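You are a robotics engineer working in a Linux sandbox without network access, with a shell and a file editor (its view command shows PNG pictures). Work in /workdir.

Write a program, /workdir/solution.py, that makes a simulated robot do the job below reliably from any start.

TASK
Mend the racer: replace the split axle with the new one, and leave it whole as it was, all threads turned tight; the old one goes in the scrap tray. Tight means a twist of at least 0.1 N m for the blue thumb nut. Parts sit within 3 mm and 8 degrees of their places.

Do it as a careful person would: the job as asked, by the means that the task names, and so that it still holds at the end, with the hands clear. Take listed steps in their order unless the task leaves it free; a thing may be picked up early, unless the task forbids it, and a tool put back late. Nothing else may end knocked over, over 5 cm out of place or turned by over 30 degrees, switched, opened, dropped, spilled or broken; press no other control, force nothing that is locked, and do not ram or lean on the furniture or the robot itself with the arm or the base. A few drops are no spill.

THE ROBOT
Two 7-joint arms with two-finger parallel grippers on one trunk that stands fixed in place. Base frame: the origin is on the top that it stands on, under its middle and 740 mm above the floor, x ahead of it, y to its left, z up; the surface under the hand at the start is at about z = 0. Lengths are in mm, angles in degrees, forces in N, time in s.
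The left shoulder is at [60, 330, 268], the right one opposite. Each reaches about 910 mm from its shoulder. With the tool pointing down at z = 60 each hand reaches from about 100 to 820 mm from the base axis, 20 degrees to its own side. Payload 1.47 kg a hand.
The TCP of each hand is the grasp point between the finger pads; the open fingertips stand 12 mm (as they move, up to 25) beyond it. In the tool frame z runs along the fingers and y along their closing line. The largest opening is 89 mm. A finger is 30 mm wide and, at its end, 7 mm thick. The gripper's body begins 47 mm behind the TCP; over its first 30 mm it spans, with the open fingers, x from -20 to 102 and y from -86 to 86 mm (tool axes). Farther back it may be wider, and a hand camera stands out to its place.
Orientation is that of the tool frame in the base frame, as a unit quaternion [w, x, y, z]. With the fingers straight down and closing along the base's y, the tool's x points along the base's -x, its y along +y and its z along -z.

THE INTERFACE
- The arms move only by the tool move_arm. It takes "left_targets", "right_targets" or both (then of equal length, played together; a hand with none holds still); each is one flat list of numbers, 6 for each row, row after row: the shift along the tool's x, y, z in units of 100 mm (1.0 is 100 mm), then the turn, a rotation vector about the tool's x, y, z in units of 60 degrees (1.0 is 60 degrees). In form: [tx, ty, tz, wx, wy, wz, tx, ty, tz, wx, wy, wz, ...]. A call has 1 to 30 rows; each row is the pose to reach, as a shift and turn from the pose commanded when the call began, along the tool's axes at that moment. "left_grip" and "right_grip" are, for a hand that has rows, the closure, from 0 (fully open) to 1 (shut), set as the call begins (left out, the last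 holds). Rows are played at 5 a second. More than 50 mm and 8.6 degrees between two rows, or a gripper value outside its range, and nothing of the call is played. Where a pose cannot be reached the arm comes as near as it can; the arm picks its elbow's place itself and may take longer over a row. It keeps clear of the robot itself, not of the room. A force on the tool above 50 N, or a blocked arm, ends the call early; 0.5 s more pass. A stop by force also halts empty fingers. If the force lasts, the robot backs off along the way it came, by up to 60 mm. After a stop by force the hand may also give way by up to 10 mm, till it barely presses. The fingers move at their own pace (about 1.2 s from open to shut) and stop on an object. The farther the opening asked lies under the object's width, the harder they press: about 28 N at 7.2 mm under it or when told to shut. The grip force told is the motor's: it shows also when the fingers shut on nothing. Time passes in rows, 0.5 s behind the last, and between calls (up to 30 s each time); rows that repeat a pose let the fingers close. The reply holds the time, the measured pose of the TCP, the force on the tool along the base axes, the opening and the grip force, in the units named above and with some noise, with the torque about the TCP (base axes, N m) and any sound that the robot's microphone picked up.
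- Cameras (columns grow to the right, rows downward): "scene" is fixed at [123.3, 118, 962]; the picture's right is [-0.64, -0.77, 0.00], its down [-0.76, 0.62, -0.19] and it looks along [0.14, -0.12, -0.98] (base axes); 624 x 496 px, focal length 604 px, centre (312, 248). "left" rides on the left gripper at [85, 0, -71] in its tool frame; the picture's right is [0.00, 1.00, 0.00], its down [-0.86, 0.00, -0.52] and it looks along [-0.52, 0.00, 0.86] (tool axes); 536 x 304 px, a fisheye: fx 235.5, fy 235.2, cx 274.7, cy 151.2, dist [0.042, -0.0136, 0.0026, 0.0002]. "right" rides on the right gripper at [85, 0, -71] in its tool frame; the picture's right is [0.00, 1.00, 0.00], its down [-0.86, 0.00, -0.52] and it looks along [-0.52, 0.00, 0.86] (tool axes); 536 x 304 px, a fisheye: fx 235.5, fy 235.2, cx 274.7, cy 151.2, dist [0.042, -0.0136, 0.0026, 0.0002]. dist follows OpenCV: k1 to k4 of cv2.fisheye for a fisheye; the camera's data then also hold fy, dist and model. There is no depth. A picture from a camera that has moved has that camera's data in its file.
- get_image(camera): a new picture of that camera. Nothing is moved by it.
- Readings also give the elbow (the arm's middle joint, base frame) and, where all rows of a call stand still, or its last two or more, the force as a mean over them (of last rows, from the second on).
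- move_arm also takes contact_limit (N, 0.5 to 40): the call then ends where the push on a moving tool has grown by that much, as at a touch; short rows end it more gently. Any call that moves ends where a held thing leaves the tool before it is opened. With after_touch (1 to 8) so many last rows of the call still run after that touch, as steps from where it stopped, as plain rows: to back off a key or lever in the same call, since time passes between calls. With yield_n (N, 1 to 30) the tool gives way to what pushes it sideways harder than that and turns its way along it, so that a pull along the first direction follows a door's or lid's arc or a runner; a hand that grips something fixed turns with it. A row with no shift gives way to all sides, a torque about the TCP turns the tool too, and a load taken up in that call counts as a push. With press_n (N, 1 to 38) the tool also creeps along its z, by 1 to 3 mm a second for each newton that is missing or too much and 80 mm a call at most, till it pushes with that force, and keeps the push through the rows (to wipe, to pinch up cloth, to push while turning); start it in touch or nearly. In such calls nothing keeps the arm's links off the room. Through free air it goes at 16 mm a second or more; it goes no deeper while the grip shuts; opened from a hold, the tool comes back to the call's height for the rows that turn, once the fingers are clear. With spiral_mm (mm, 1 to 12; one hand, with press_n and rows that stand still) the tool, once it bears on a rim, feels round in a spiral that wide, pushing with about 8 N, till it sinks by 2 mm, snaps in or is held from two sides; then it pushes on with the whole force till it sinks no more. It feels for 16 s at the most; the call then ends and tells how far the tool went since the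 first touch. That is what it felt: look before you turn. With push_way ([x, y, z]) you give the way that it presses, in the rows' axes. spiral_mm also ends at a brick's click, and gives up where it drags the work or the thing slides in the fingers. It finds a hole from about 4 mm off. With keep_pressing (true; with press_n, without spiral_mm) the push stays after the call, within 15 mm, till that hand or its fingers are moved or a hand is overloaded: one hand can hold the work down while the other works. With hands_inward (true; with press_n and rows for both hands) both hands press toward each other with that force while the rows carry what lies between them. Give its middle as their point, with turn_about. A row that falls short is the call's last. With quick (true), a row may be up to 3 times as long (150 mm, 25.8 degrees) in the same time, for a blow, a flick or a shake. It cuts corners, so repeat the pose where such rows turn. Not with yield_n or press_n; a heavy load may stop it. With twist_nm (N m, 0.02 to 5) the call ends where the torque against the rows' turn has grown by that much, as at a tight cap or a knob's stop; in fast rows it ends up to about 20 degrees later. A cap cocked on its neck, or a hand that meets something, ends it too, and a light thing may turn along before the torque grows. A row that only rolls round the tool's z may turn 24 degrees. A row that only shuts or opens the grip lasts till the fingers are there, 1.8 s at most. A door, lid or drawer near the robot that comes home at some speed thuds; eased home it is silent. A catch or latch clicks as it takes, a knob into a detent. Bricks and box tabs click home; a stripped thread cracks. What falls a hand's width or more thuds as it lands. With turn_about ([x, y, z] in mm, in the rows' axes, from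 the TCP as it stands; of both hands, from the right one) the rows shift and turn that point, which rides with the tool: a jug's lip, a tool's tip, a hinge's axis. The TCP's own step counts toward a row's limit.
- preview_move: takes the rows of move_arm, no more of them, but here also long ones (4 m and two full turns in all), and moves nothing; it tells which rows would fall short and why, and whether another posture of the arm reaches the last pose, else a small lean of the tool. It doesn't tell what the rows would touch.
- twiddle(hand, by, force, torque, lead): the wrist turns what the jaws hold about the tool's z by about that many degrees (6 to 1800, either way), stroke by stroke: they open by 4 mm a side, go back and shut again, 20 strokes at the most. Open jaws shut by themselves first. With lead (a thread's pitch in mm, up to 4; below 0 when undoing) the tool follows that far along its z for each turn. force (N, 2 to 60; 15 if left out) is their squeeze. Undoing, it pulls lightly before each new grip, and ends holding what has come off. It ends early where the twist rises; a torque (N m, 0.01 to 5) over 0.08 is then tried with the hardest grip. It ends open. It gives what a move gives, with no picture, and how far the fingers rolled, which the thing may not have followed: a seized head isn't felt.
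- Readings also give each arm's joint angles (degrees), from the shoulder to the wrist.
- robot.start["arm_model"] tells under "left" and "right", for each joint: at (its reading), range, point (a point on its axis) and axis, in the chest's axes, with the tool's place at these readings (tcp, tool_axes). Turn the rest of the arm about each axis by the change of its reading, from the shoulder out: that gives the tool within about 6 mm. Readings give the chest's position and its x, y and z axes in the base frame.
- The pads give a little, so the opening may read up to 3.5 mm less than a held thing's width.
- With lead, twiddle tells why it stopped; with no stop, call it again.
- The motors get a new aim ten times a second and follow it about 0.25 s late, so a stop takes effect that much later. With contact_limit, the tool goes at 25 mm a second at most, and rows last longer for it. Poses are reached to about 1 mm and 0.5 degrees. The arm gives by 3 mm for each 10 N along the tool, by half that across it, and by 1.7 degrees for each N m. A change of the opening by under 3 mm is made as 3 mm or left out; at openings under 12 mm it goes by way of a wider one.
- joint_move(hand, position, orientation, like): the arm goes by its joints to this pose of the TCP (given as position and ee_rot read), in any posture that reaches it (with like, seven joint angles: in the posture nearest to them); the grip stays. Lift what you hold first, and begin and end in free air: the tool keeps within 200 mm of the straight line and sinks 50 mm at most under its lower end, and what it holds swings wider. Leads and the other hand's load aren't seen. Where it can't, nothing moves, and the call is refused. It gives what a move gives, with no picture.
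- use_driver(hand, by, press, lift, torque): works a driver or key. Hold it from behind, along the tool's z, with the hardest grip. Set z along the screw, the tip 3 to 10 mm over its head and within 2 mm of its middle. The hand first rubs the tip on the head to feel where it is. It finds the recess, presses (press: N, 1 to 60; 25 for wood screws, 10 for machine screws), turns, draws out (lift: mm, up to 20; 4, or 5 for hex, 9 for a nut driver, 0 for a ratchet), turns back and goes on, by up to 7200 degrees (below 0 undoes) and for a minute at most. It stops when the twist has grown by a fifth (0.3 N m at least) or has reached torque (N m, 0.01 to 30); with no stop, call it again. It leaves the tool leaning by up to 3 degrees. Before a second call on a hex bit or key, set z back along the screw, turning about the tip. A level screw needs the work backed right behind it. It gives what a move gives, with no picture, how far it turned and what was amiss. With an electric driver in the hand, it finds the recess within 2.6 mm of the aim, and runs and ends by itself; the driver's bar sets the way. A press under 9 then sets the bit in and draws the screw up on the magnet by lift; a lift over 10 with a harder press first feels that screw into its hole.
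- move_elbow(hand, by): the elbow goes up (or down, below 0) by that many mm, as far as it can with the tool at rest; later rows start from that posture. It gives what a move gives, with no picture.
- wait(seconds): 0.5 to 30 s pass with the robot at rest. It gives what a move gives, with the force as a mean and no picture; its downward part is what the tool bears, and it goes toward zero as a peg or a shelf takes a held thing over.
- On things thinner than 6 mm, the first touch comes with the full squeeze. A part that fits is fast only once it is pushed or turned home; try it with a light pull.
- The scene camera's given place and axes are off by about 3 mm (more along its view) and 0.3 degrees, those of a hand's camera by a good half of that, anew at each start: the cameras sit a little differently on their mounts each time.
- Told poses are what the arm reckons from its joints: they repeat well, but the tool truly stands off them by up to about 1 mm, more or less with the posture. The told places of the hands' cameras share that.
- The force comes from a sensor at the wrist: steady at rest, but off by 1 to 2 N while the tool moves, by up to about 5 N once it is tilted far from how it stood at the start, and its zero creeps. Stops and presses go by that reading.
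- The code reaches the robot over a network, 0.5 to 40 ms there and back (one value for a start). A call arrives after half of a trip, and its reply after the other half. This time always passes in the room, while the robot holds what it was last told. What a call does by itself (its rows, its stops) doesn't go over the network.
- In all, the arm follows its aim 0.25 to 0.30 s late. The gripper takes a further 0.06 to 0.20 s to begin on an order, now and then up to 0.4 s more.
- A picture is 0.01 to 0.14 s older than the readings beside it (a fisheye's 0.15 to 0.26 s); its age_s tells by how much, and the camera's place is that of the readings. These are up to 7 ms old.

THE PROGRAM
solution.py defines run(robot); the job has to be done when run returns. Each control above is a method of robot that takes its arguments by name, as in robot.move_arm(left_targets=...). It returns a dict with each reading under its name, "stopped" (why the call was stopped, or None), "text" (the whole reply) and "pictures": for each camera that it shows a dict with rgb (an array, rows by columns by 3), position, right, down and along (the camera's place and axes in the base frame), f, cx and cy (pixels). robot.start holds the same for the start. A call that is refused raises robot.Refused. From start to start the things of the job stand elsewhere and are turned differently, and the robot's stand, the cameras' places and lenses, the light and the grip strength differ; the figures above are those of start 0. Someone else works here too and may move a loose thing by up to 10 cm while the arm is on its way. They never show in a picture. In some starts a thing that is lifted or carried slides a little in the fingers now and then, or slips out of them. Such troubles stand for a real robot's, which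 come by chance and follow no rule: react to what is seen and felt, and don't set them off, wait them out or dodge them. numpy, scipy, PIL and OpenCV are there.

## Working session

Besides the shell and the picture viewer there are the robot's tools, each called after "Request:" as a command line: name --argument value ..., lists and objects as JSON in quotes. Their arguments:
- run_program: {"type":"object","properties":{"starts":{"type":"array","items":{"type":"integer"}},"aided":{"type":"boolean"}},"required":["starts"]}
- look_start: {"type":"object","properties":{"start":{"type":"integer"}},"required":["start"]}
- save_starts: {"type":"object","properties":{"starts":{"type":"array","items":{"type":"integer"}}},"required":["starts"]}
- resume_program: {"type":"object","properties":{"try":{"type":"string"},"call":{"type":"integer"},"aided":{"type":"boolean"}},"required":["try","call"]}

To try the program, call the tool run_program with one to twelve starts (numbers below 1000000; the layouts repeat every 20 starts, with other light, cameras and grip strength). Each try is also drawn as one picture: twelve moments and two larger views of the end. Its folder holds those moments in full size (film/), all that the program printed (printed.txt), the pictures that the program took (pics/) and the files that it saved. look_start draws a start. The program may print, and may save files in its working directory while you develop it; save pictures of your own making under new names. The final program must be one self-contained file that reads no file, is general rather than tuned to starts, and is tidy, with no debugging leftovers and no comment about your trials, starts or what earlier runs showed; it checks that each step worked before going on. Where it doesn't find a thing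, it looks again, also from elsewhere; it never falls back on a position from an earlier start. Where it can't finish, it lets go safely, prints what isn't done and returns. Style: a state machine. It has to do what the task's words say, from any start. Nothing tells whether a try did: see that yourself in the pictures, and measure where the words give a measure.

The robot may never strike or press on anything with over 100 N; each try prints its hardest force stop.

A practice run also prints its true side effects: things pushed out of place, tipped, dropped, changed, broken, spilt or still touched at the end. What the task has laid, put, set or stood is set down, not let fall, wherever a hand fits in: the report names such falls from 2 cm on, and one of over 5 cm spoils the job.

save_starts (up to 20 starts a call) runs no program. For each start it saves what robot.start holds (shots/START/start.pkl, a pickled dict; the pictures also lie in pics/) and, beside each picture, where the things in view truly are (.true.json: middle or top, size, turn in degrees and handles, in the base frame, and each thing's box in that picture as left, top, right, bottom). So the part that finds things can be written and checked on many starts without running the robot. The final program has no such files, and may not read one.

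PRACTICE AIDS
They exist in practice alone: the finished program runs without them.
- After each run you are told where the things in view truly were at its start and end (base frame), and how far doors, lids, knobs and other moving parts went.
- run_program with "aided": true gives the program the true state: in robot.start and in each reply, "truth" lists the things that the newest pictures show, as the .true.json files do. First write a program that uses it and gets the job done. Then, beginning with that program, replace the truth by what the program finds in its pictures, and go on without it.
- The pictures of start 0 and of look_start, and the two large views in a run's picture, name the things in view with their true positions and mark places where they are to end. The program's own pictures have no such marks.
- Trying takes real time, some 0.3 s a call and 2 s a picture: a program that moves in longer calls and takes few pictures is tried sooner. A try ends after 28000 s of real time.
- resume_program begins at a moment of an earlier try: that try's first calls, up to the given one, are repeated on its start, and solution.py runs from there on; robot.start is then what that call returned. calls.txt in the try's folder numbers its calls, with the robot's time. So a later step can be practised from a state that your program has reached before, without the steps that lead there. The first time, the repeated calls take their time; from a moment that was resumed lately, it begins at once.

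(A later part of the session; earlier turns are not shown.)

Request:
run_program --starts '[4,40,42,43,49,2,9,16,11,47,53,55]' --aided true

```text
start 4: the program ran to its end; ended at 1399 s after 759 calls; force stops 0; side effects: none; picture: runs/018_start4/film.png
truly, at the start (base frame, mm): narrow axle middle [230.0, -22.0, 29.0], turned -90.0 degrees; new axle middle [267.0, -354.0, 26.0], turned 171.0 degrees; green racer body middle [230.0, -66.0, 54.0], turned -90.0 degrees; white racer wing middle [230.0, -146.0, 62.0], turned -90.0 degrees; blue thumb nut middle [230.0, -46.0, 63.0], turned -90.0 degrees; blue thumb nut middle [230.0, -124.0, 68.0], turned -90.0 degrees; split axle middle [230.0, -142.0, 29.0], turned -90.0 degrees; scrap tray top [295.0, 155.0, 12.0], turned -90.0 degrees; scrap tray middle [295.0, 155.0, 23.0], turned -90.0 degrees; racer leaflet middle [540.0, -62.0, 133.0], turned -84.0 degrees; racer chassis middle [230.0, -80.0, 44.0], turned -90.0 degrees; racer repair kit board middle [275.0, -80.0, 14.0], turned -90.0 degrees; red t-shirt middle [383.0, 401.0, 32.0], its own corners (two of the hem, then the upper outer ends) [[304.0, 397.0, 1.0], [376.0, 406.0, 1.0], [432.0, 303.0, 1.0], [328.0, 478.0, 1.0]], the middle of its top edge [466.0, 380.0, 5.0], 20% lying open
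truly, at the end (base frame, mm): narrow axle middle [230.0, -22.0, 29.0], turned -92.0 degrees; new axle middle [229.0, -142.0, 29.0], turned 88.0 degrees; green racer body middle [231.0, -67.0, 54.0], turned -91.0 degrees; white racer wing middle [228.0, -147.0, 62.0], turned -92.0 degrees; blue thumb nut middle [230.0, -46.0, 63.0], turned 93.0 degrees; blue thumb nut middle [229.0, -124.0, 68.0], turned -82.0 degrees; split axle middle [307.0, 156.0, 30.0], turned 90.0 degrees; scrap tray top [306.0, 156.0, 12.0], turned -90.0 degrees; racer chassis middle [230.0, -80.0, 44.0], turned -91.0 degrees; racer repair kit board middle [275.0, -80.0, 14.0], turned -90.0 degrees; red t-shirt middle [383.0, 401.0, 32.0], its own corners (two of the hem, then the upper outer ends) [[304.0, 397.0, 1.0], [376.0, 406.0, 1.0], [432.0, 303.0, 1.0], [328.0, 478.0, 1.0]], the middle of its top edge [466.0, 380.0, 5.0], 20% lying open; racer leaflet middle [540.0, -62.0, 133.0], turned -84.0 degrees; scrap tray middle [306.0, 156.0, 23.0], turned -90.0 degrees; blue plug middle [137.0, 612.0, 6.0], turned -90.0 degrees
1398.8 ('The racer has its new axle and is whole again, its nuts ar

start 40: the program ran to its end; ended at 1095 s after 621 calls; force stops 0; side effects: none; picture: runs/018_start40/film.png
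truly, at the start (base frame, mm): narrow axle middle [280.0, 28.0, 29.0], turned -90.0 degrees; new axle middle [324.0, -290.0, 26.0], turned -57.0 degrees; green racer body middle [280.0, -16.0, 54.0], turned -90.0 degrees; white racer wing middle [280.0, -96.0, 62.0], turned -90.0 degrees; blue thumb nut middle [280.0, 4.0, 63.0], turned -90.0 degrees; blue thumb nut middle [280.0, -74.0, 68.0], turned -90.0 degrees; split axle middle [280.0, -92.0, 29.0], turned -90.0 degrees; scrap tray top [345.0, 205.0, 12.0], turned -90.0 degrees; racer leaflet middle [601.0, -99.0, 133.0], turned -95.0 degrees; racer chassis middle [280.0, -30.0, 44.0], turned -90.0 degrees; scrap tray middle [345.0, 205.0, 23.0], turned -90.0 degrees; racer repair kit board middle [325.0, -30.0, 14.0], turned -90.0 degrees
truly, at the end (base frame, mm): narrow axle middle [280.0, 27.0, 29.0], turned -91.0 degrees; new axle middle [280.0, -92.0, 29.0], turned -90.0 degrees; green racer body middle [280.0, -17.0, 54.0], turned -90.0 degrees; white racer wing middle [280.0, -97.0, 62.0], turned -91.0 degrees; blue thumb nut middle [280.0, 4.0, 63.0], turned -31.0 degrees; blue thumb nut middle [280.0, -74.0, 68.0], turned 36.0 degrees; split axle middle [346.0, 205.0, 30.0], turned -90.0 degrees; scrap tray top [345.0, 205.0, 12.0], turned -90.0 degrees; racer chassis middle [280.0, -30.0, 44.0], turned -91.0 degrees; racer repair kit board middle [325.0, -30.0, 14.0], turned -90.0 degrees; red t-shirt middle [433.0, 451.0, 32.0], its own corners (two of the hem, then the upper outer ends) [[354.0, 447.0, 1.0], [426.0, 456.0, 1.0], [482.0, 353.0, 1.0], [378.0, 528.0, 1.0]], the middle of its top edge [516.0, 430.0, 5.0], 20% lying open; racer leaflet middle [601.0, -99.0, 133.0], turned -95.0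 degrees; scrap tray middle [345.0, 205.0, 23.0], turned -90.0 degrees; blue plug middle [187.0, 662.0, 6.0], turned -90.0 degrees; blue plug middle [187.0, 708.0, 6.0], turned -90.0 degrees
1095.4 ('The racer has its new axle and is whole again, its nuts ar

start 42: the program ran to its end; ended at 1557 s after 853 calls; force stops 0; side effects: none; picture: runs/018_start42/film.png
truly, at the start (base frame, mm): narrow axle middle [230.0, -122.0, 29.0], turned -90.0 degrees; new axle middle [299.0, -420.0, 26.0], turned 49.0 degrees; green racer body middle [230.0, -166.0, 54.0], turned -90.0 degrees; white racer wing middle [230.0, -246.0, 62.0], turned -90.0 degrees; blue thumb nut middle [230.0, -146.0, 63.0], turned -90.0 degrees; blue thumb nut middle [230.0, -224.0, 68.0], turned -90.0 degrees; split axle middle [230.0, -242.0, 29.0], turned -90.0 degrees; scrap tray top [295.0, 55.0, 12.0], turned -90.0 degrees; racer leaflet middle [555.0, -197.0, 133.0], turned -87.0 degrees; scrap tray middle [295.0, 55.0, 23.0], turned -90.0 degrees; racer repair kit board middle [275.0, -180.0, 14.0], turned -90.0 degrees; racer chassis middle [230.0, -180.0, 44.0], turned -90.0 degrees
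truly, at the end (base frame, mm): narrow axle middle [230.0, -122.0, 29.0], turned -91.0 degrees; new axle middle [230.0, -242.0, 29.0], turned 89.0 degrees; green racer body middle [230.0, -167.0, 54.0], turned -91.0 degrees; white racer wing middle [229.0, -246.0, 62.0], turned -91.0 degrees; blue thumb nut middle [230.0, -146.0, 63.0], turned 165.0 degrees; blue thumb nut middle [230.0, -224.0, 68.0], turned -96.0 degrees; split axle middle [297.0, 58.0, 30.0], turned 89.0 degrees; scrap tray top [296.0, 58.0, 12.0], turned -90.0 degrees; racer chassis middle [230.0, -180.0, 44.0], turned -91.0 degrees; racer repair kit board middle [275.0, -180.0, 14.0], turned -90.0 degrees; racer leaflet middle [555.0, -197.0, 133.0], turned -87.0 degrees; scrap tray middle [296.0, 58.0, 23.0], turned -90.0 degrees; red t-shirt middle [383.0, 301.0, 32.0], its own corners (two of the hem, then the upper outer ends) [[304.0, 297.0, 1.0], [376.0, 306.0, 1.0], [432.0, 203.0, 1.0], [328.0, 378.0, 1.0]], the middle of its top edge [466.0, 280.0, 5.0], 20% lying open
1556.8 ('The racer has its new axle and is whole again, its nuts ar

start 43: the program ran to its end; ended at 999 s after 560 calls; force stops 0; side effects: none; picture: runs/018_start43/film.png
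truly, at the start (base frame, mm): narrow axle middle [280.0, -72.0, 29.0], turned -90.0 degrees; new axle middle [362.0, -384.0, 26.0], turned 142.0 degrees; green racer body middle [280.0, -116.0, 54.0], turned -90.0 degrees; white racer wing middle [280.0, -196.0, 62.0], turned -90.0 degrees; blue thumb nut middle [280.0, -96.0, 63.0], turned -90.0 degrees; blue thumb nut middle [280.0, -174.0, 68.0], turned -90.0 degrees; split axle middle [280.0, -192.0, 29.0], turned -90.0 degrees; scrap tray top [345.0, 105.0, 12.0], turned -90.0 degrees; scrap tray middle [345.0, 105.0, 23.0], turned -90.0 degrees; racer chassis middle [280.0, -130.0, 44.0], turned -90.0 degrees; racer repair kit board middle [325.0, -130.0, 14.0], turned -90.0 degrees; racer leaflet middle [584.0, -75.0, 133.0], turned -89.0 degrees
truly, at the end (base frame, mm): narrow axle middle [281.0, -71.0, 29.0], turned -91.0 degrees; new axle middle [279.0, -191.0, 29.0], turned -91.0 degrees; green racer body middle [281.0, -116.0, 54.0], turned -92.0 degrees; white racer wing middle [278.0, -197.0, 62.0], turned -92.0 degrees; blue thumb nut middle [281.0, -96.0, 63.0], turned 65.0 degrees; blue thumb nut middle [280.0, -174.0, 68.0], turned -148.0 degrees; split axle middle [346.0, 105.0, 30.0], turned -91.0 degrees; scrap tray top [345.0, 105.0, 12.0], turned -90.0 degrees; racer chassis middle [280.0, -130.0, 44.0], turned -91.0 degrees; racer repair kit board middle [325.0, -130.0, 14.0], turned -90.0 degrees; racer leaflet middle [584.0, -75.0, 133.0], turned -89.0 degrees; red t-shirt middle [433.0, 351.0, 32.0], its own corners (two of the hem, then the upper outer ends) [[354.0, 347.0, 1.0], [426.0, 356.0, 1.0], [482.0, 253.0, 1.0], [378.0, 428.0, 1.0]], the middle of its top edge [516.0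, 330.0, 5.0], 20% lying open; scrap tray middle [345.0, 105.0, 23.0], turned -90.0 degrees; blue plug middle [187.0, 562.0, 6.0], turned -90.0 degrees; blue plug middle [187.0, 608.0, 6.0], turned -90.0 degrees; green plug middle [190.0, 672.0, 6.0], turned -90.0 degrees
998.7 ('The racer has its new axle and is whole again, its nuts ar

start 49: the program ran to its end; ended at 1190 s after 692 calls; force stops 0; side effects: none; picture: runs/018_start49/film.png
truly, at the start (base frame, mm): narrow axle middle [280.0, -72.0, 29.0], turned -90.0 degrees; new axle middle [275.0, -413.0, 26.0], turned 126.0 degrees; green racer body middle [280.0, -116.0, 54.0], turned -90.0 degrees; white racer wing middle [280.0, -196.0, 62.0], turned -90.0 degrees; blue thumb nut middle [280.0, -96.0, 63.0], turned -90.0 degrees; blue thumb nut middle [280.0, -174.0, 68.0], turned -90.0 degrees; split axle middle [280.0, -192.0, 29.0], turned -90.0 degrees; scrap tray top [345.0, 105.0, 12.0], turned -90.0 degrees; racer leaflet middle [600.0, -137.0, 133.0], turned -95.0 degrees; scrap tray middle [345.0, 105.0, 23.0], turned -90.0 degrees; racer repair kit board middle [325.0, -130.0, 14.0], turned -90.0 degrees; racer chassis middle [280.0, -130.0, 44.0], turned -90.0 degrees; red t-shirt middle [433.0, 351.0, 32.0], its own corners (two of the hem, then the upper outer ends) [[354.0, 347.0, 1.0], [426.0, 356.0, 1.0], [482.0, 253.0, 1.0], [378.0, 428.0, 1.0]], the middle of its top edge [516.0, 330.0, 5.0], 20% lying open
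truly, at the end (base frame, mm): narrow axle middle [280.0, -72.0, 29.0], turned -90.0 degrees; new axle middle [280.0, -192.0, 29.0], turned -90.0 degrees; green racer body middle [280.0, -117.0, 54.0], turned -90.0 degrees; white racer wing middle [281.0, -196.0, 62.0], turned -90.0 degrees; blue thumb nut middle [280.0, -96.0, 63.0], turned 6.0 degrees; blue thumb nut middle [280.0, -174.0, 68.0], turned -113.0 degrees; split axle middle [346.0, 105.0, 30.0], turned -90.0 degrees; scrap tray top [345.0, 105.0, 12.0], turned -90.0 degrees; racer chassis middle [280.0, -130.0, 44.0], turned -90.0 degrees; racer repair kit board middle [325.0, -130.0, 14.0], turned -90.0 degrees; racer leaflet middle [600.0, -137.0, 133.0], turned -95.0 degrees; scrap tray middle [345.0, 105.0, 23.0], turned -90.0 degrees; red t-shirt middle [433.0, 351.0, 32.0], its own corners (two of the hem, then the upper outer ends) [[354.0, 347.0, 1.0], [426.0, 356.0, 1.0], [482.0, 253.0, 1.0], [378.0, 428.0, 1.0]], the middle of its top edge [516.0, 330.0, 5.0], 20% lying open
1189.5 ('The racer has its new axle and is whole again, its nuts ar

start 2: the program ran to its end; ended at 1140 s after 655 calls; force stops 0; side effects: none; picture: runs/018_start2/film.png
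truly, at the start (base frame, mm): narrow axle middle [230.0, -122.0, 29.0], turned -90.0 degrees; new axle middle [299.0, -420.0, 26.0], turned 49.0 degrees; green racer body middle [230.0, -167.0, 54.0], turned -90.0 degrees; white racer wing middle [230.0, -247.0, 62.0], turned -90.0 degrees; blue thumb nut middle [230.0, -146.0, 63.0], turned -90.0 degrees; blue thumb nut middle [230.0, -224.0, 68.0], turned -90.0 degrees; split axle middle [230.0, -242.0, 29.0], turned -90.0 degrees; scrap tray top [295.0, 55.0, 12.0], turned -90.0 degrees; racer leaflet middle [555.0, -198.0, 133.0], turned -87.0 degrees; scrap tray middle [295.0, 55.0, 23.0], turned -90.0 degrees; racer chassis middle [230.0, -180.0, 44.0], turned -90.0 degrees; racer repair kit board middle [275.0, -180.0, 14.0], turned -90.0 degrees
truly, at the end (base frame, mm): narrow axle middle [231.0, -123.0, 29.0], turned -90.0 degrees; new axle middle [230.0, -243.0, 29.0], turned 90.0 degrees; green racer body middle [230.0, -167.0, 54.0], turned -91.0 degrees; white racer wing middle [229.0, -247.0, 62.0], turned -90.0 degrees; blue thumb nut middle [231.0, -146.0, 63.0], turned 82.0 degrees; blue thumb nut middle [230.0, -224.0, 68.0], turned 127.0 degrees; split axle middle [297.0, 55.0, 30.0], turned -90.0 degrees; scrap tray top [295.0, 55.0, 12.0], turned -90.0 degrees; racer chassis middle [230.0, -180.0, 44.0], turned -91.0 degrees; racer repair kit board middle [275.0, -180.0, 14.0], turned -90.0 degrees; racer leaflet middle [555.0, -198.0, 133.0], turned -87.0 degrees; scrap tray middle [295.0, 55.0, 23.0], turned -90.0 degrees; red t-shirt middle [383.0, 301.0, 32.0], its own corners (two of the hem, then the upper outer ends) [[304.0, 296.0, 1.0], [376.0, 306.0, 1.0], [432.0, 203.0,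 1.0], [328.0, 378.0, 1.0]], the middle of its top edge [466.0, 279.0, 5.0], 20% lying open
1140.0 ('The racer has its new axle and is whole again, its nuts ar

start 9: the program ran to its end; ended at 1561 s after 853 calls; force stops 0; side effects: none; picture: runs/018_start9/film.png
truly, at the start (base frame, mm): narrow axle middle [280.0, -72.0, 29.0], turned -90.0 degrees; new axle middle [275.0, -413.0, 26.0], turned 126.0 degrees; green racer body middle [280.0, -116.0, 54.0], turned -90.0 degrees; white racer wing middle [280.0, -196.0, 62.0], turned -90.0 degrees; blue thumb nut middle [280.0, -96.0, 63.0], turned -90.0 degrees; blue thumb nut middle [280.0, -174.0, 68.0], turned -90.0 degrees; split axle middle [280.0, -192.0, 29.0], turned -90.0 degrees; scrap tray top [345.0, 105.0, 12.0], turned -90.0 degrees; racer leaflet middle [600.0, -137.0, 133.0], turned -95.0 degrees; scrap tray middle [345.0, 105.0, 23.0], turned -90.0 degrees; red t-shirt middle [433.0, 351.0, 32.0], its own corners (two of the hem, then the upper outer ends) [[354.0, 347.0, 1.0], [426.0, 356.0, 1.0], [482.0, 253.0, 1.0], [378.0, 428.0, 1.0]], the middle of its top edge [516.0, 330.0, 5.0], 20% lying open
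truly, at the end (base frame, mm): narrow axle middle [280.0, -73.0, 29.0], turned -91.0 degrees; new axle middle [280.0, -193.0, 29.0], turned 90.0 degrees; green racer body middle [281.0, -117.0, 54.0], turned -91.0 degrees; white racer wing middle [279.0, -197.0, 62.0], turned -91.0 degrees; blue thumb nut middle [280.0, -96.0, 63.0], turned 147.0 degrees; blue thumb nut middle [280.0, -174.0, 68.0], turned 70.0 degrees; split axle middle [347.0, 104.0, 30.0], turned -90.0 degrees; scrap tray top [345.0, 105.0, 12.0], turned -90.0 degrees; racer chassis middle [280.0, -130.0, 44.0], turned -91.0 degrees; racer repair kit board middle [325.0, -130.0, 14.0], turned -90.0 degrees; racer leaflet middle [600.0, -137.0, 133.0], turned -95.0 degrees; red t-shirt middle [433.0, 351.0, 32.0], its own corners (two of the hem, then the upper outer ends) [[354.0, 347.0, 1.0], [426.0, 356.0, 1.0], [482.0, 253.0, 1.0], [378.0, 428.0, 1.0]], the middle of its top edge [516.0, 330.0, 5.0], 20% lying open; scrap tray middle [345.0, 105.0, 23.0], turned -90.0 degrees
1560.7 ('The racer has its new axle and is whole again, its nuts ar

start 16: the program ran to its end; ended at 1100 s after 659 calls; force stops 0; side effects: none; picture: runs/018_start16/film.png
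truly, at the start (base frame, mm): narrow axle middle [230.0, -72.0, 29.0], turned -90.0 degrees; new axle middle [236.0, -411.0, 26.0], turned -146.0 degrees; green racer body middle [230.0, -116.0, 54.0], turned -90.0 degrees; white racer wing middle [230.0, -196.0, 62.0], turned -90.0 degrees; blue thumb nut middle [230.0, -96.0, 63.0], turned -90.0 degrees; blue thumb nut middle [230.0, -174.0, 68.0], turned -90.0 degrees; split axle middle [230.0, -192.0, 29.0], turned -90.0 degrees; scrap tray top [295.0, 105.0, 12.0], turned -90.0 degrees; racer leaflet middle [545.0, -43.0, 133.0], turned -91.0 degrees; scrap tray middle [295.0, 105.0, 23.0], turned -90.0 degrees; racer repair kit board middle [275.0, -130.0, 14.0], turned -90.0 degrees; racer chassis middle [230.0, -130.0, 44.0], turned -90.0 degrees
truly, at the end (base frame, mm): narrow axle middle [231.0, -71.0, 29.0], turned -91.0 degrees; new axle middle [229.0, -191.0, 29.0], turned -91.0 degrees; green racer body middle [230.0, -115.0, 54.0], turned -91.0 degrees; white racer wing middle [229.0, -196.0, 62.0], turned -92.0 degrees; blue thumb nut middle [231.0, -96.0, 63.0], turned 102.0 degrees; blue thumb nut middle [230.0, -173.0, 68.0], turned 144.0 degrees; split axle middle [295.0, 105.0, 30.0], turned -90.0 degrees; scrap tray top [295.0, 105.0, 12.0], turned -90.0 degrees; racer chassis middle [230.0, -129.0, 44.0], turned -91.0 degrees; racer repair kit board middle [275.0, -130.0, 14.0], turned -90.0 degrees; red t-shirt middle [383.0, 351.0, 32.0], its own corners (two of the hem, then the upper outer ends) [[304.0, 347.0, 1.0], [376.0, 356.0, 1.0], [432.0, 253.0, 1.0], [328.0, 428.0, 1.0]], the middle of its top edge [466.0, 330.0, 5.0], 20% lying open; scrap tray middle [295.0, 105.0,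 23.0], turned -90.0 degrees; racer leaflet middle [545.0, -43.0, 133.0], turned -91.0 degrees
1100.4 ('The racer has its new axle and is whole again, its nuts ar

start 11: the program ran to its end; ended at 1025 s after 585 calls; force stops 0; side effects: none; picture: runs/018_start11/film.png
truly, at the start (base frame, mm): narrow axle middle [230.0, -22.0, 29.0], turned -90.0 degrees; new axle middle [220.0, -295.0, 26.0], turned -4.0 degrees; green racer body middle [230.0, -66.0, 54.0], turned -90.0 degrees; white racer wing middle [230.0, -146.0, 62.0], turned -90.0 degrees; blue thumb nut middle [230.0, -46.0, 63.0], turned -90.0 degrees; blue thumb nut middle [230.0, -124.0, 68.0], turned -90.0 degrees; split axle middle [230.0, -142.0, 29.0], turned -90.0 degrees; scrap tray top [295.0, 155.0, 12.0], turned -90.0 degrees; racer leaflet middle [552.0, -73.0, 133.0], turned -91.0 degrees; scrap tray middle [295.0, 155.0, 23.0], turned -90.0 degrees; racer repair kit board middle [275.0, -80.0, 14.0], turned -90.0 degrees; racer chassis middle [230.0, -80.0, 44.0], turned -90.0 degrees; red t-shirt middle [383.0, 401.0, 32.0], its own corners (two of the hem, then the upper outer ends) [[304.0, 397.0, 1.0], [376.0, 406.0, 1.0], [432.0, 303.0, 1.0], [328.0, 478.0, 1.0]], the middle of its top edge [466.0, 380.0, 5.0], 20% lying open
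truly, at the end (base frame, mm): narrow axle middle [230.0, -23.0, 29.0], turned -90.0 degrees; new axle middle [230.0, -143.0, 29.0], turned 90.0 degrees; green racer body middle [230.0, -68.0, 54.0], turned -90.0 degrees; white racer wing middle [230.0, -147.0, 62.0], turned -89.0 degrees; blue thumb nut middle [231.0, -46.0, 63.0], turned -77.0 degrees; blue thumb nut middle [230.0, -124.0, 68.0], turned -36.0 degrees; split axle middle [296.0, 155.0, 30.0], turned -90.0 degrees; scrap tray top [295.0, 155.0, 12.0], turned -90.0 degrees; racer chassis middle [230.0, -80.0, 44.0], turned -91.0 degrees; racer repair kit board middle [275.0, -80.0, 14.0], turned -90.0 degrees; red t-shirt middle [383.0, 401.0, 32.0], its own corners (two of the hem, then the upper outer ends) [[304.0, 397.0, 1.0], [376.0, 406.0, 1.0], [432.0, 303.0, 1.0], [328.0, 478.0, 1.0]], the middle of its top edge [466.0, 380.0, 5.0], 20% lying open; racer leaflet middle [552.0, -73.0, 133.0], turned -91.0 degrees; scrap tray middle [295.0, 155.0, 23.0], turned -90.0 degrees; blue plug middle [137.0, 612.0, 6.0], turned -90.0 degrees; blue plug middle [137.0, 658.0, 6.0], turned -90.0 degrees
1025.4 ('The racer has its new axle and is whole again, its nuts ar

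start 47: the program ran to its end; ended at 1560 s after 885 calls; force stops 0; side effects: none; picture: runs/018_start47/film.png
truly, at the start (base frame, mm): narrow axle middle [230.0, -22.0, 29.0], turned -90.0 degrees; new axle middle [228.0, -359.0, 26.0], turned -138.0 degrees; green racer body middle [230.0, -66.0, 54.0], turned -90.0 degrees; white racer wing middle [230.0, -146.0, 62.0], turned -90.0 degrees; blue thumb nut middle [230.0, -46.0, 63.0], turned -90.0 degrees; blue thumb nut middle [230.0, -124.0, 68.0], turned -90.0 degrees; split axle middle [230.0, -142.0, 29.0], turned -90.0 degrees; scrap tray top [295.0, 155.0, 12.0], turned -90.0 degrees; scrap tray middle [295.0, 155.0, 23.0], turned -90.0 degrees; racer leaflet middle [546.0, -42.0, 133.0], turned -86.0 degrees; racer chassis middle [230.0, -80.0, 44.0], turned -90.0 degrees; racer repair kit board middle [275.0, -80.0, 14.0], turned -90.0 degrees; red t-shirt middle [383.0, 401.0, 32.0], its own corners (two of the hem, then the upper outer ends) [[304.0, 397.0, 1.0], [376.0, 406.0, 1.0], [432.0, 303.0, 1.0], [328.0, 478.0, 1.0]], the middle of its top edge [466.0, 380.0, 5.0], 20% lying open
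truly, at the end (base frame, mm): narrow axle middle [232.0, -21.0, 29.0], turned -91.0 degrees; new axle middle [230.0, -142.0, 29.0], turned -90.0 degrees; green racer body middle [230.0, -67.0, 54.0], turned -90.0 degrees; white racer wing middle [230.0, -146.0, 62.0], turned -91.0 degrees; blue thumb nut middle [231.0, -46.0, 63.0], turned 77.0 degrees; blue thumb nut middle [230.0, -124.0, 68.0], turned -50.0 degrees; split axle middle [297.0, 157.0, 30.0], turned -90.0 degrees; scrap tray top [295.0, 156.0, 12.0], turned -90.0 degrees; racer chassis middle [230.0, -80.0, 44.0], turned -91.0 degrees; racer repair kit board middle [275.0, -80.0, 14.0], turned -90.0 degrees; red t-shirt middle [383.0, 401.0, 32.0], its own corners (two of the hem, then the upper outer ends) [[304.0, 397.0, 1.0], [376.0, 406.0, 1.0], [432.0, 303.0, 1.0], [328.0, 478.0, 1.0]], the middle of its top edge [466.0, 380.0, 5.0], 20% lying open; racer leaflet middle [546.0, -42.0, 133.0], turned -86.0 degrees; scrap tray middle [295.0, 156.0, 23.0], turned -90.0 degrees; blue plug middle [137.0, 612.0, 6.0], turned -90.0 degrees; blue plug middle [137.0, 658.0, 6.0], turned -90.0 degrees
1560.5 ('The racer has its new axle and is whole again, its nuts ar

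start 53: the program ran to its end; ended at 1106 s after 648 calls; force stops 0; side effects: none; picture: runs/018_start53/film.png
truly, at the start (base frame, mm): narrow axle middle [230.0, -22.0, 29.0], turned -90.0 degrees; new axle middle [242.0, -323.0, 26.0], turned 177.0 degrees; green racer body middle [230.0, -66.0, 54.0], turned -90.0 degrees; white racer wing middle [230.0, -146.0, 62.0], turned -90.0 degrees; blue thumb nut middle [230.0, -46.0, 63.0], turned -90.0 degrees; blue thumb nut middle [230.0, -124.0, 68.0], turned -90.0 degrees; split axle middle [230.0, -142.0, 29.0], turned -90.0 degrees; scrap tray top [295.0, 155.0, 12.0], turned -90.0 degrees; racer leaflet middle [547.0, -36.0, 133.0], turned -90.0 degrees; scrap tray middle [295.0, 155.0, 23.0], turned -90.0 degrees; racer repair kit board middle [275.0, -80.0, 14.0], turned -90.0 degrees; racer chassis middle [230.0, -80.0, 44.0], turned -90.0 degrees; red t-shirt middle [383.0, 401.0, 32.0], its own corners (two of the hem, then the upper outer ends) [[304.0, 397.0, 1.0], [376.0, 406.0, 1.0], [432.0, 303.0, 1.0], [328.0, 478.0, 1.0]], the middle of its top edge [466.0, 380.0, 5.0], 20% lying open
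truly, at the end (base frame, mm): narrow axle middle [230.0, -22.0, 29.0], turned -91.0 degrees; new axle middle [230.0, -141.0, 29.0], turned -90.0 degrees; green racer body middle [230.0, -65.0, 54.0], turned -91.0 degrees; white racer wing middle [229.0, -146.0, 62.0], turned -90.0 degrees; blue thumb nut middle [230.0, -46.0, 63.0], turned 16.0 degrees; blue thumb nut middle [230.0, -124.0, 68.0], turned -166.0 degrees; split axle middle [296.0, 154.0, 30.0], turned -90.0 degrees; scrap tray top [295.0, 155.0, 12.0], turned -90.0 degrees; racer chassis middle [230.0, -80.0, 44.0], turned -91.0 degrees; racer repair kit board middle [275.0, -80.0, 14.0], turned -90.0 degrees; red t-shirt middle [383.0, 401.0, 32.0], its own corners (two of the hem, then the upper outer ends) [[304.0, 397.0, 1.0], [376.0, 406.0, 1.0], [432.0, 303.0, 1.0], [328.0, 478.0, 1.0]], the middle of its top edge [466.0, 380.0, 5.0], 20% lying open; racer leaflet middle [547.0, -36.0, 133.0], turned -90.0 degrees; scrap tray middle [295.0, 155.0, 23.0], turned -90.0 degrees; blue plug middle [137.0, 612.0, 6.0], turned -90.0 degrees; blue plug middle [137.0, 658.0, 6.0], turned -90.0 degrees
1106.2 ('The racer has its new axle and is whole again, its nuts ar

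start 55: the program ran to its end; ended at 462 s after 285 calls; force stops 0; side effects: none; picture: runs/018_start55/film.png
truly, at the start (base frame, mm): narrow axle middle [280.0, 28.0, 29.0], turned -90.0 degrees; new axle middle [316.0, -292.0, 26.0], turned 92.0 degrees; green racer body middle [280.0, -16.0, 54.0], turned -90.0 degrees; white racer wing middle [280.0, -96.0, 62.0], turned -90.0 degrees; blue thumb nut middle [280.0, 4.0, 63.0], turned -90.0 degrees; blue thumb nut middle [280.0, -74.0, 68.0], turned -90.0 degrees; split axle middle [280.0, -92.0, 29.0], turned -90.0 degrees; scrap tray top [345.0, 205.0, 12.0], turned -90.0 degrees; scrap tray middle [345.0, 205.0, 23.0], turned -90.0 degrees; racer leaflet middle [589.0, -18.0, 133.0], turned -87.0 degrees; racer chassis middle [280.0, -30.0, 44.0], turned -90.0 degrees; racer repair kit board middle [325.0, -30.0, 14.0], turned -90.0 degrees; red t-shirt middle [433.0, 451.0, 32.0], its own corners (two of the hem, then the upper outer ends) [[354.0, 447.0, 1.0], [426.0, 456.0, 1.0], [482.0, 353.0, 1.0], [378.0, 528.0, 1.0]], the middle of its top edge [516.0, 430.0, 5.0], 20% lying open
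truly, at the end (base frame, mm): narrow axle middle [279.0, 28.0, 29.0], turned -89.0 degrees; new axle middle [316.0, -292.0, 26.0], turned 92.0 degrees; green racer body middle [379.0, -15.0, 24.0], turned -90.0 degrees; white racer wing middle [391.0, -186.0, 16.0], turned -90.0 degrees; blue thumb nut middle [247.0, 123.0, 15.0], turned 77.0 degrees; blue thumb nut middle [398.0, -268.0, 15.0], turned -14.0 degrees; split axle middle [345.0, 203.0, 30.0], turned 89.0 degrees; scrap tray top [345.0, 205.0, 12.0], turned -90.0 degrees; scrap tray middle [345.0, 205.0, 23.0], turned -90.0 degrees; racer chassis middle [280.0, -30.0, 44.0], turned -90.0 degrees; racer repair kit board middle [325.0, -30.0, 14.0], turned -90.0 degrees; red t-shirt middle [433.0, 451.0, 32.0], its own corners (two of the hem, then the upper outer ends) [[354.0, 447.0, 1.0], [426.0, 456.0, 1.0], [482.0, 353.0, 1.0], [378.0, 528.0, 1.0]], the middle of its top edge [516.0, 430.0, 5.0], 20% lying open; racer leaflet middle [589.0, -18.0, 133.0], turned -87.0 degrees; blue plug middle [187.0, 662.0, 6.0], turned -90.0 degrees
460.8 ('Not done:', 'the new axle is not on the racer; the front n
```

```bash
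cd /workdir; dev/sm.sh 018
```

```text
== 018_start11
 306 DROP body board [0, -5, 106]
 326   hunt body true [230, -68, 54] t0 a0.91 
 560 DROP rear nut racer [81, -238, 69]
 580   hunt rear nut true [311, -318, 15] t0 a0.97 
 810 DROP FLIP front nut
 826 DROP front nut racer [12, 129, 117]
 846   hunt front nut true [239, 60, 15] t0 a0.93 
== 018_start16
 489 DROP wing racer [-0, -88, 102]
 509   hunt wing true [229, -196, 62] t0 a0.96 
 685 DROP FLIP front nut
 699 DROP front nut racer [141, 76, 146]
 722   hunt front nut true [374, -60, 15] t0 a0.85 
 784 seat: the arm was stopped on its way
 868 seat: the arm was stopped on its way
 884   hunt front nut true [318, -82, 15] t0 a0.92 
== 018_start2
 294 DROP wing board [118, -171, 103]
 314   hunt wing true [345, -332, 16] t0 a0.96 
 510 DROP new axle racer [28, -131, 108]
 530   hunt new axle true [253, -318, 26] t36 a0.97 
 917 DROP front nut racer [-34, 153, 67]
 938   hunt front nut true [196, -29, 15] t0 a0.91 
== 018_start4
 370 DROP split axle tray [36, 108, 116]
 390   hunt split axle true [233, 59, 26] t126 a0.92 
 446 grasp: the fingers missed the split axle
 519 grasp: the fingers missed the split axle
 608 scrap: the split axle did not come to rest where it should
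 625   hunt split axle true [307, 155, 30] t126 a0.96 
 744 DROP new axle racer [38, -250, 331]
 762   hunt new axle true [261, -447, 18] t180 a0.80 BAD err 5 t63
 1011 DROP rear nut racer [105, -237, 109]
 1031   hunt rear nut true [331, -310, 15] t0 a0.98 
== 018_start40
 311 DROP body board [99, -3, 105]
 331   hunt body true [379, -13, 24] t0 a0.92 
 493 DROP new axle racer [42, -261, 330]
 510   hunt new axle true [314, -273, 26] t8 a0.99 
 857 DROP FLIP front nut
 914   hunt front nut true [292, 127, 15] t0 a1.00 
== 018_start42
 294 DROP wing board [17, -99, 104]
 314   hunt wing true [304, -256, 16] t180 a0.85 BAD err 3 t8
 370   hunt wing true [304, -256, 16] t180 a0.81 BAD err 4 t7
 446   hunt wing true [387, -389, 12] t170 a0.74 
 597   hunt wing true [357, -351, 16] t0 a0.89 
 746 DROP split axle tray [42, 122, 114]
 766   hunt split axle true [301, -61, 26] t90 a0.90 
 871 DROP new axle racer [26, -131, 108]
 891   hunt new axle true [248, -311, 26] t36 a0.95 
 1054 seat: the body left the fingers
 1072   hunt body true [230, -167, 54] t0 a0.89 
 1169 DROP rear nut racer [67, -120, 331]
 1189   hunt rear nut true [297, -307, 15] t0 a0.97 
== 018_start43
 292 DROP wing board [69, -144, 103]
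 312   hunt wing true [364, -261, 16] t0 a0.94 
 595 DROP wing racer [51, -130, 104]
 615   hunt wing true [335, -232, 16] t0 a0.96 
== 018_start47
 153 DROP front nut board [-32, 153, 106]
 174   hunt front nut true [197, 72, 15] t0 a0.90 
 448 DROP split axle tray [49, 165, 115]
 467   hunt split axle true [289, 87, 38] t44 a0.87 
 652 DROP wing racer [1, -88, 103]
 672   hunt wing true [236, -211, 16] t180 a0.94 
 790   hunt wing true [328, -119, 16] t180 a0.94 BAD err 2 t8
 900   hunt wing true [335, -124, 44] t90 a0.87 
 996   hunt wing true [336, -102, 16] t0 a0.96 
 1231 DROP FLIP front nut
 1271   hunt front nut true [193, 71, 20] t90 a0.69 BAD err 4 t168
 1348 DROP front nut racer [29, 146, 330]
 1370   hunt front nut true [226, 61, 15] t0 a0.91 
== 018_start49
 283 DROP wing board [111, -177, 69]
 304   hunt wing true [390, -286, 16] t0 a0.97 
 570 DROP wing racer [110, -177, 65]
 702 DROP rear nut racer [35, -121, 109]
 720   hunt rear nut true [312, -245, 15] t0 a0.90 
 820 lift: the rear nut is not in the fingers as it should be
 987 grasp: the fingers missed the front nut
 1009   hunt front nut true [248, 79, 15] t0 a0.96 
== 018_start53
 282 DROP wing board [-2, -90, 104]
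 302   hunt wing true [234, -185, 43] t90 a0.80 
 386   hunt wing true [333, -230, 16] t0 a0.94 
 448 lay_aside: the arm was stopped on its way
 467   hunt wing true [349, -222, 16] t0 a0.92 
 684 DROP body racer [98, -4, 106]
 704   hunt body true [320, -66, 24] t0 a0.93 
== 018_start55
 348 DROP split axle tray [22, 37, 116]
 367   hunt split axle true [337, 37, 46] t90 a0.80 
 445 scrap: the arm fell short
 449 recover: the arm cannot rise
 453 recover: the arm cannot rise
 457 recover: the arm cannot rise
 461 recover: the arm cannot rise
 461 Not done: the new axle is not on the racer; the front nut is not on the racer; the rear nut is
== 018_start9
 151 DROP front nut board [0, 34, 105]
 170   hunt front nut true [278, -81, 67] t29 a1.00 
 345 DROP rear nut board [74, -237, 73]
 365   hunt rear nut true [356, -366, 15] t0 a0.93 
 566 DROP split axle tray [15, 8, 116]
 586   hunt split axle true [307, -113, 39] t41 a0.92 
 693 DROP new axle racer [-5, -283, 243]
 706 seat: the new axle is not in the fingers as it should be
 723   hunt new axle true [279, -419, 26] t18 a0.18 BAD err 398 t152
 951 DROP wing racer [-0, -88, 102]
 972   hunt wing true [279, -196, 62] t0 a0.97 
 1006 DROP rear nut racer [59, -186, 109]
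 1025   hunt rear nut true [336, -310, 18] t14 a1.00 
 1152 DROP FLIP rear nut
 1203   hunt rear nut true [390, -278, 15] t0 a0.96 
```

```bash
cd /workdir; cat dev/lg.py; python dev/lg.py 018_start55 365 462 split j | cut -c1-210 | tail -60
```

```text
import sys, re
# lg.py run from to [filter of truth names]
run, a, b = sys.argv[1], float(sys.argv[2]), float(sys.argv[3]); names = sys.argv[4].split(',') if len(sys.argv) > 4 else []
mode = sys.argv[5] if len(sys.argv) > 5 else ''
t = 0
for l in open(f'/workdir/runs/{run}/log.txt'):
    m = re.match(r'  #\d+ ([\d.]+) ', l)
    if m: t = float(m[1])
    if not a <= t <= b: continue
    if 'm' in mode and m and 'stopped' not in l and 'heard' not in l and 'reach' not in l: continue
    if 'SHOT' in l:
        h = ' '.join(l.split()[:3]); l = h + ' ' + ' '.join(x for x in re.findall(r'\w+\(.*?\)y-?\d+t\d+', l) if x.split('(')[0] in names)
    if l.startswith('    fit') and 'f' not in mode and l.split()[1] not in names + ['held', 'racer'] and not (l.split()[1] == 'axle' and {'new', 'split'} & set(names)): continue
    l = l.strip().replace('move_ ', '').replace("'right_grip': ", 'g').replace("'contact_limit': ", 'c').replace(', ', ',').replace('(right hand)', '').replace('the force on the tool changed by as much as was asked', 'touch')
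    l = re.sub(r'\.0\b', '', l).replace('-0,', '0,').replace('-0]', '0]')
    if 'j' not in mode: l = re.sub(r' J\[.*,(-?\d+)\]', r' w\1', l, count=1) if ' J[' in l and '["' not in l and "['" not in l else re.sub(r' J\[[^\]]*\]', '', l)
    l = re.sub(r'; the commanded pose.*', '', l)
    print(l[:230])
#241 409.3 16 [0.2,-0.2,-0.1,0,-0.3,-110] {g0} -> [337.3,36.8,116.1] F[-0.03,-0.05,0.22] Mz 0 o88.8 J[12,9,41,128,-9,45,-103]
#242 SHOT 36 split(337,37,46)y-56t90
HUNT split axle [34,35,36] [337.2,36.7,45.4] h-12 t90 agree 0.80 true [([337,37,46],-56,90)]
preview 1 every row is in reach
EASY [331,39,90] lean 23 z[0.35,-0.16,-0.92] w35.6 room 7.5 wrist -94
#244 412.6 1 [0,0,0,0,0,0] {g0.41} -> [337.4,36.8,116] F[-0.05,-0.03,0.14] Mz 0 o52.9 J[12,9,41,128,-9,45,-103]
#245 413.4 1 [0,0,-5.1,0,0,0]  -> [337.2,36.3,120.2] F[-0.1,0,0.1] Mz 0 o52.9 J[12,9,41,128,-8,46,-104]
#246 414.9 5 [18.7,3.1,0.5,1.6,-22.3,8.3]  -> [320.3,45.5,120.3] F[0.18,-0.04,-0.32] Mz 0.02 o52.9 J[25,9,40,129,-37,51,-64]
#247 416.9 7 [0,-0.7,32.7,0,-0.1,0] {c5} -> [331.1,39,89.9] F[-0.1,0.3,-0.1] Mz 0 o52.9 J[25,13,37,130,-43,48,-61]
#248 418.1 3 [0,0.3,0,0,0,0]  -> [331.1,39.1,90.1] F[0,0.04,0] Mz 0.01 o52.9 J[25,13,37,130,-43,48,-61]
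#249 419.2 3 [0,0.3,0,0,0,0]  -> [331.1,39.1,90.1] F[0.03,0.04,0.01] Mz 0.02 o52.9 J[25,13,37,130,-43,48,-61]
#250 420.4 3 [0,0.3,0,0,0,0]  -> [332,39.8,89.9] F[0.06,0.04,-0.13] Mz 0.01 o52.9 J[25,13,37,129,-43,48,-61]
#251 421.5 3 [0.2,-0.3,0,0,0,0]  -> [331,39.4,90.1] F[0.01,0.12,-0.1] Mz 0 o52.9 J[25,13,37,130,-43,48,-61]
#252 423.6 1 [0,0,0,0,0,0] {g0.71} -> [330.9,39.5,90.3] F[0,0.14,0.12] Mz 0 o33.7 J[25,13,37,130,-43,48,-61]
STATE lift split axle tray 423.6 # 252
#253 425.2 5 [-2.3,0,-5.5,0,0,0]  -> [330.8,39.3,95.4] F[-0.1,0.03,-0.48] Mz 0.01 o33.7 J[25,12,38,130,-42,48,-62]
STATE scrap split axle tray 425.2 # 253
#254 426.4 3 [-17.1,0,-41.6,0,0,0]  -> [330.5,39.5,140.8] F[0,0,-0.7] Mz 0 o33.7 J[24,6,40,128,-34,52,-69]
#255 429.3 12 [52.9,155.6,-21.2,-4.9,22,-25]  -> [346.2,204.5,140.2] F[-0.5,-0.2,-0.2] Mz 0 o33.7 J[30,39,43,88,-28,64,-101]
#256 430.5 3 [0.7,0.1,9.7,-0.1,0.2,0]  -> [345,204.4,130.8] F[-0.01,0,-0.43] Mz 0 o33.7 J[29,39,43,89,-29,63,-101]
#257 SHOT 37 split(335,205,87)y-32t101
preview 3 right hand would fall short: row 2,3 (row 2: the arm is stretched; short by 5 mm and 3 degrees; no clear posture reaches the last pose from here; it does with the tool turned by [8,-21,-20.
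preview 7 every row is in reach
preview 7 every row is in reach
EASY [309,205,54] lean 54 z[0.81,0,-0.59] w35.6 room 10 wrist 82
#261 435.8 21 [31.7,0.4,-0.3,-63.8,-12.8,145.5]  -> [314.1,205.4,131] F[0.6,-0.1,-0.9] Mz 0.02 o33.7 J[72,27,7,107,-64,57,98]
#262 437 3 [-2.8,-1.2,-3.4,-1.3,6.7,22.5]  -> [309.5,205.1,130.5] F[0.2,-0.3,-0.3] Mz 0.08 o33.7 J[78,28,4,107,-70,61,127]
#263 438.3 4 [-41.9,0.2,29.3,0.2,-0.3,-0.1]  -> [308.5,204.9,79.7] F[0,0.1,-0.7] Mz 0.02 o33.7 J[78,34,3,106,-73,59,132]
#264 439.9 5 [-14.7,0,10.9,-0.1,-0.1,0.2] {c4} -> [308.5,204.9,61.4] F[0.1,-0.1,-0.6] Mz 0.05 o33.7 J[78,36,3,106,-74,58,134]
#265 442.3 19 [-15.2,0,11.4,-0.1,-0.1,0.1] {c3} -> [308.3,204.8,54.8] F[0.3,0.1,-0.6] Mz 0.03 o33.7 J[78,38,3,105,-74,58,134] ["stopped in row 9 : touch
#266 443.2 1 [0,0,0,0,0,0] {g0.48} -> [308.5,204.8,55.2] F[0.19,0.13,-0.3] Mz -0.04 o46.6 J[78,37,3,106,-74,58,135]
#267 444.8 6 [0,0,-83.7,0,0,0]  -> [261.5,204.7,90.1] F[0.3,0.1,-0.3] Mz 0.01 o46.6 J[81,32,6,108,-69,63,133] ['right hand out of reach,approached as far as the arm can: row 5 (row 5: the arm would meet the oth
PRINT scrap: the arm fell short
STATE recover split axle tray 444.8 # 267
#268 446.3 wait 0  {'seconds': 1} -> [261.3,204.7,90.2] F[0.27,0.19,-0.31] Mz 0 o46.6 J[81,32,6,108,-69,63,133]
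#269 447.5 1 [0,0,0,0,0,0] {g0.25} -> [261.3,204.7,90.1] F[0.27,0.19,-0.28] Mz -0.01 o67 J[81,32,6,108,-69,63,133]
#270 448.2 3 [0,0,-30,0,0,0]  -> [261.3,204.7,90.1] F[0.1,0.2,-0.2] Mz 0.01 o67 J[81,32,6,108,-69,63,133] ['right hand out of reach,approached as far as the arm can: row 1 (row 1: the arm would meet the other a
#271 449 8 [193.5,0.6,-141.9,0,0,0]  -> [261.3,204.7,90.1] F[0.3,0.1,-0.4] Mz 0.02 o67 J[81,32,6,108,-69,63,133] ['right hand out of reach,approached as far as the arm can: row 1 (row 1: the arm would meet the 
PRINT recover: the arm cannot rise
STATE recover split axle tray 449 # 271
#272 450.5 wait 0  {'seconds': 1} -> [261.3,204.7,90.1] F[0.25,0.17,-0.32] Mz 0.01 o67 J[81,32,6,108,-69,63,133]
#273 451.7 1 [0,0,0,0,0,0] {g0.02} -> [261.3,204.7,90.1] F[0.25,0.19,-0.31] Mz 0.01 o87 J[81,32,6,108,-69,63,133]
#274 452.4 3 [0,0,-30,0,0,0]  -> [261.3,204.7,90.1] F[0.1,0,-0.2] Mz 0.02 o87 J[81,32,6,108,-69,63,133] ['right hand out of reach,approached as far as the arm can: row 1 (row 1: the arm would meet the other arm
#275 453.2 8 [193.5,0.6,-141.9,0,0,0]  -> [261.3,204.7,90.1] F[0.2,0.3,-0.4] Mz 0 o87 J[81,32,6,108,-69,63,133] ['right hand out of reach,approached as far as the arm can: row 1 (row 1: the arm would meet the o
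PRINT recover: the arm cannot rise
STATE recover split axle tray 453.2 # 275
#276 454.7 wait 0  {'seconds': 1} -> [261.3,204.7,90.1] F[0.24,0.21,-0.35] Mz 0.02 o87 J[81,32,6,108,-69,63,133]
#277 455.4 1 [0,0,0,0,0,0] {g0} -> [261.3,204.7,90.1] F[0.24,0.19,-0.34] Mz 0 o87 J[81,32,6,108,-69,63,133]
#278 456.2 3 [0,0,-30,0,0,0]  -> [261.3,204.7,90.1] F[0.2,0.3,-0.1] Mz -0.01 o87 J[81,32,6,108,-69,63,133] ['right hand out of reach,approached as far as the arm can: row 1 (row 1: the arm would meet the other 
#279 457 8 [193.5,0.6,-141.9,0,0,0]  -> [261.3,204.7,90.1] F[0.2,0,-0.4] Mz 0.02 o87 J[81,32,6,108,-69,63,133] ['right hand out of reach,approached as far as the arm can: row 1 (row 1: the arm would meet the ot
PRINT recover: the arm cannot rise
STATE recover split axle tray 457 # 279
#280 458.5 wait 0  {'seconds': 1} -> [261.3,204.7,90.1] F[0.26,0.21,-0.32] Mz -0.03 o87 J[81,32,6,108,-69,63,133]
#281 459.2 1 [0,0,0,0,0,0] {g0} -> [261.3,204.7,90.1] F[0.27,0.21,-0.32] Mz -0.01 o87 J[81,32,6,108,-69,63,133]
#282 460 3 [0,0,-30,0,0,0]  -> [261.3,204.7,90.1] F[0.1,0.2,-0.3] Mz 0.01 o87 J[81,32,6,108,-69,63,133] ['right hand out of reach,approached as far as the arm can: row 1 (row 1: the arm would meet the other arm
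#283 460.8 8 [193.5,0.6,-141.9,0,0,0]  -> [261.3,204.7,90.1] F[0.3,0.2,-0.5] Mz 0 o87 J[81,32,6,108,-69,63,133] ['right hand out of reach,approached as far as the arm can: row 1 (row 1: the arm would meet the o
PRINT recover: the arm cannot rise
STATE give_up split axle tray 460.8 # 283
PRINT Not done: the new axle is not on the racer; the front nut is not on the racer; the rear nut is not on the racer; the wing is not on the racer; the body is not on the racer; the front nut is not tight; the
#284 461.5 1 [0,0,0,0,0,0] {g0} -> [261.3,204.7,90.1] F[0.29,0.21,-0.33] Mz -0.02 o87 J[81,32,6,108,-69,63,133]
```

```bash
cd /workdir; python dev/lg.py 018_start40 855 916 nut m | cut -c1-230 | head -40; grep -h "SHOT" runs/018_start*/log.txt | grep -o "nut([^)]*)y[-0-9]*t[0-9]*" | sed 's/.*t//' | sort -n | uniq -c | tr '\n' ' '
```

```text
#497 SHOT 76 nut(252,123,15)y77t0 nut(279,-74,68)y36t0
fit nut [76] at [252.3,122.4,15,0,0,90.1] moved [-0.6,-0.1,0,0,0,0] agree 0.98
fit nut [76] at [252.3,122.4,15,0,0,-179.9] moved [-0.1,0.6,0,0,0,0] agree 0.98
fit nut [76] at [252.3,121.9,14.1,0,0,90.1] moved [-0.5,0,-0.9,0,0,0] agree 0.96
DROP FLIP front nut
preview 4 every row is in reach
EASY [240,122,40] lean 38 z[0.61,0,-0.79] w25.3 room 7.5 wrist -109
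STATE lift front nut racer 871.2 # 507
STATE lay_aside front nut racer 872.8 # 508
preview 5 every row is in reach
preview 7 right hand would fall short: row 7 (row 7: joint 7 at its end (1 is at the shoulder); short by 1 mm and 31 degrees; another posture of the arm reaches the last pose)
preview 6 right hand would fall short: row 4,5,6 (row 4: the arm would meet the robot's body; short by 1 mm and 13 degrees; no clear posture reaches the last pose from here; it does with the tool turned b
preview 7 right hand would fall short: row 6,7 (row 6: the arm would meet the robot's body; short by 1 mm and 9 degrees; no clear posture reaches the last pose from here; it does with the tool turned by [4
preview 7 every row is in reach
EASY [238,121,54] lean 82 z[0.99,0,-0.14] w25.3 room 10 wrist 133
#519 888.8 20 [-19.1,-1,2.3,0,0.2,-0.3] {c3} -> [238.2,121.9,42.1] F[0.3,-1.2,2] Mz 0.15 o24.8 ["stopped in row 20 : touch
#526 SHOT 77 nut(292,127,15)y-99t0 nut(279,-74,68)y36t0
#528 SHOT 78 nut(292,127,15)y-99t0 nut(279,-74,68)y36t0
#530 SHOT 79 nut(292,127,15)y-99t0 nut(279,-74,68)y36t0
HUNT front nut [77,78,79] [291.9,126,14.2] h27 t177 agree 1.00 true [([292,127,15],-99,0)]
   2605 0       5 1       6 2       1 4       1 5       2 7       2 8      14 14      14 29      14 90 
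```

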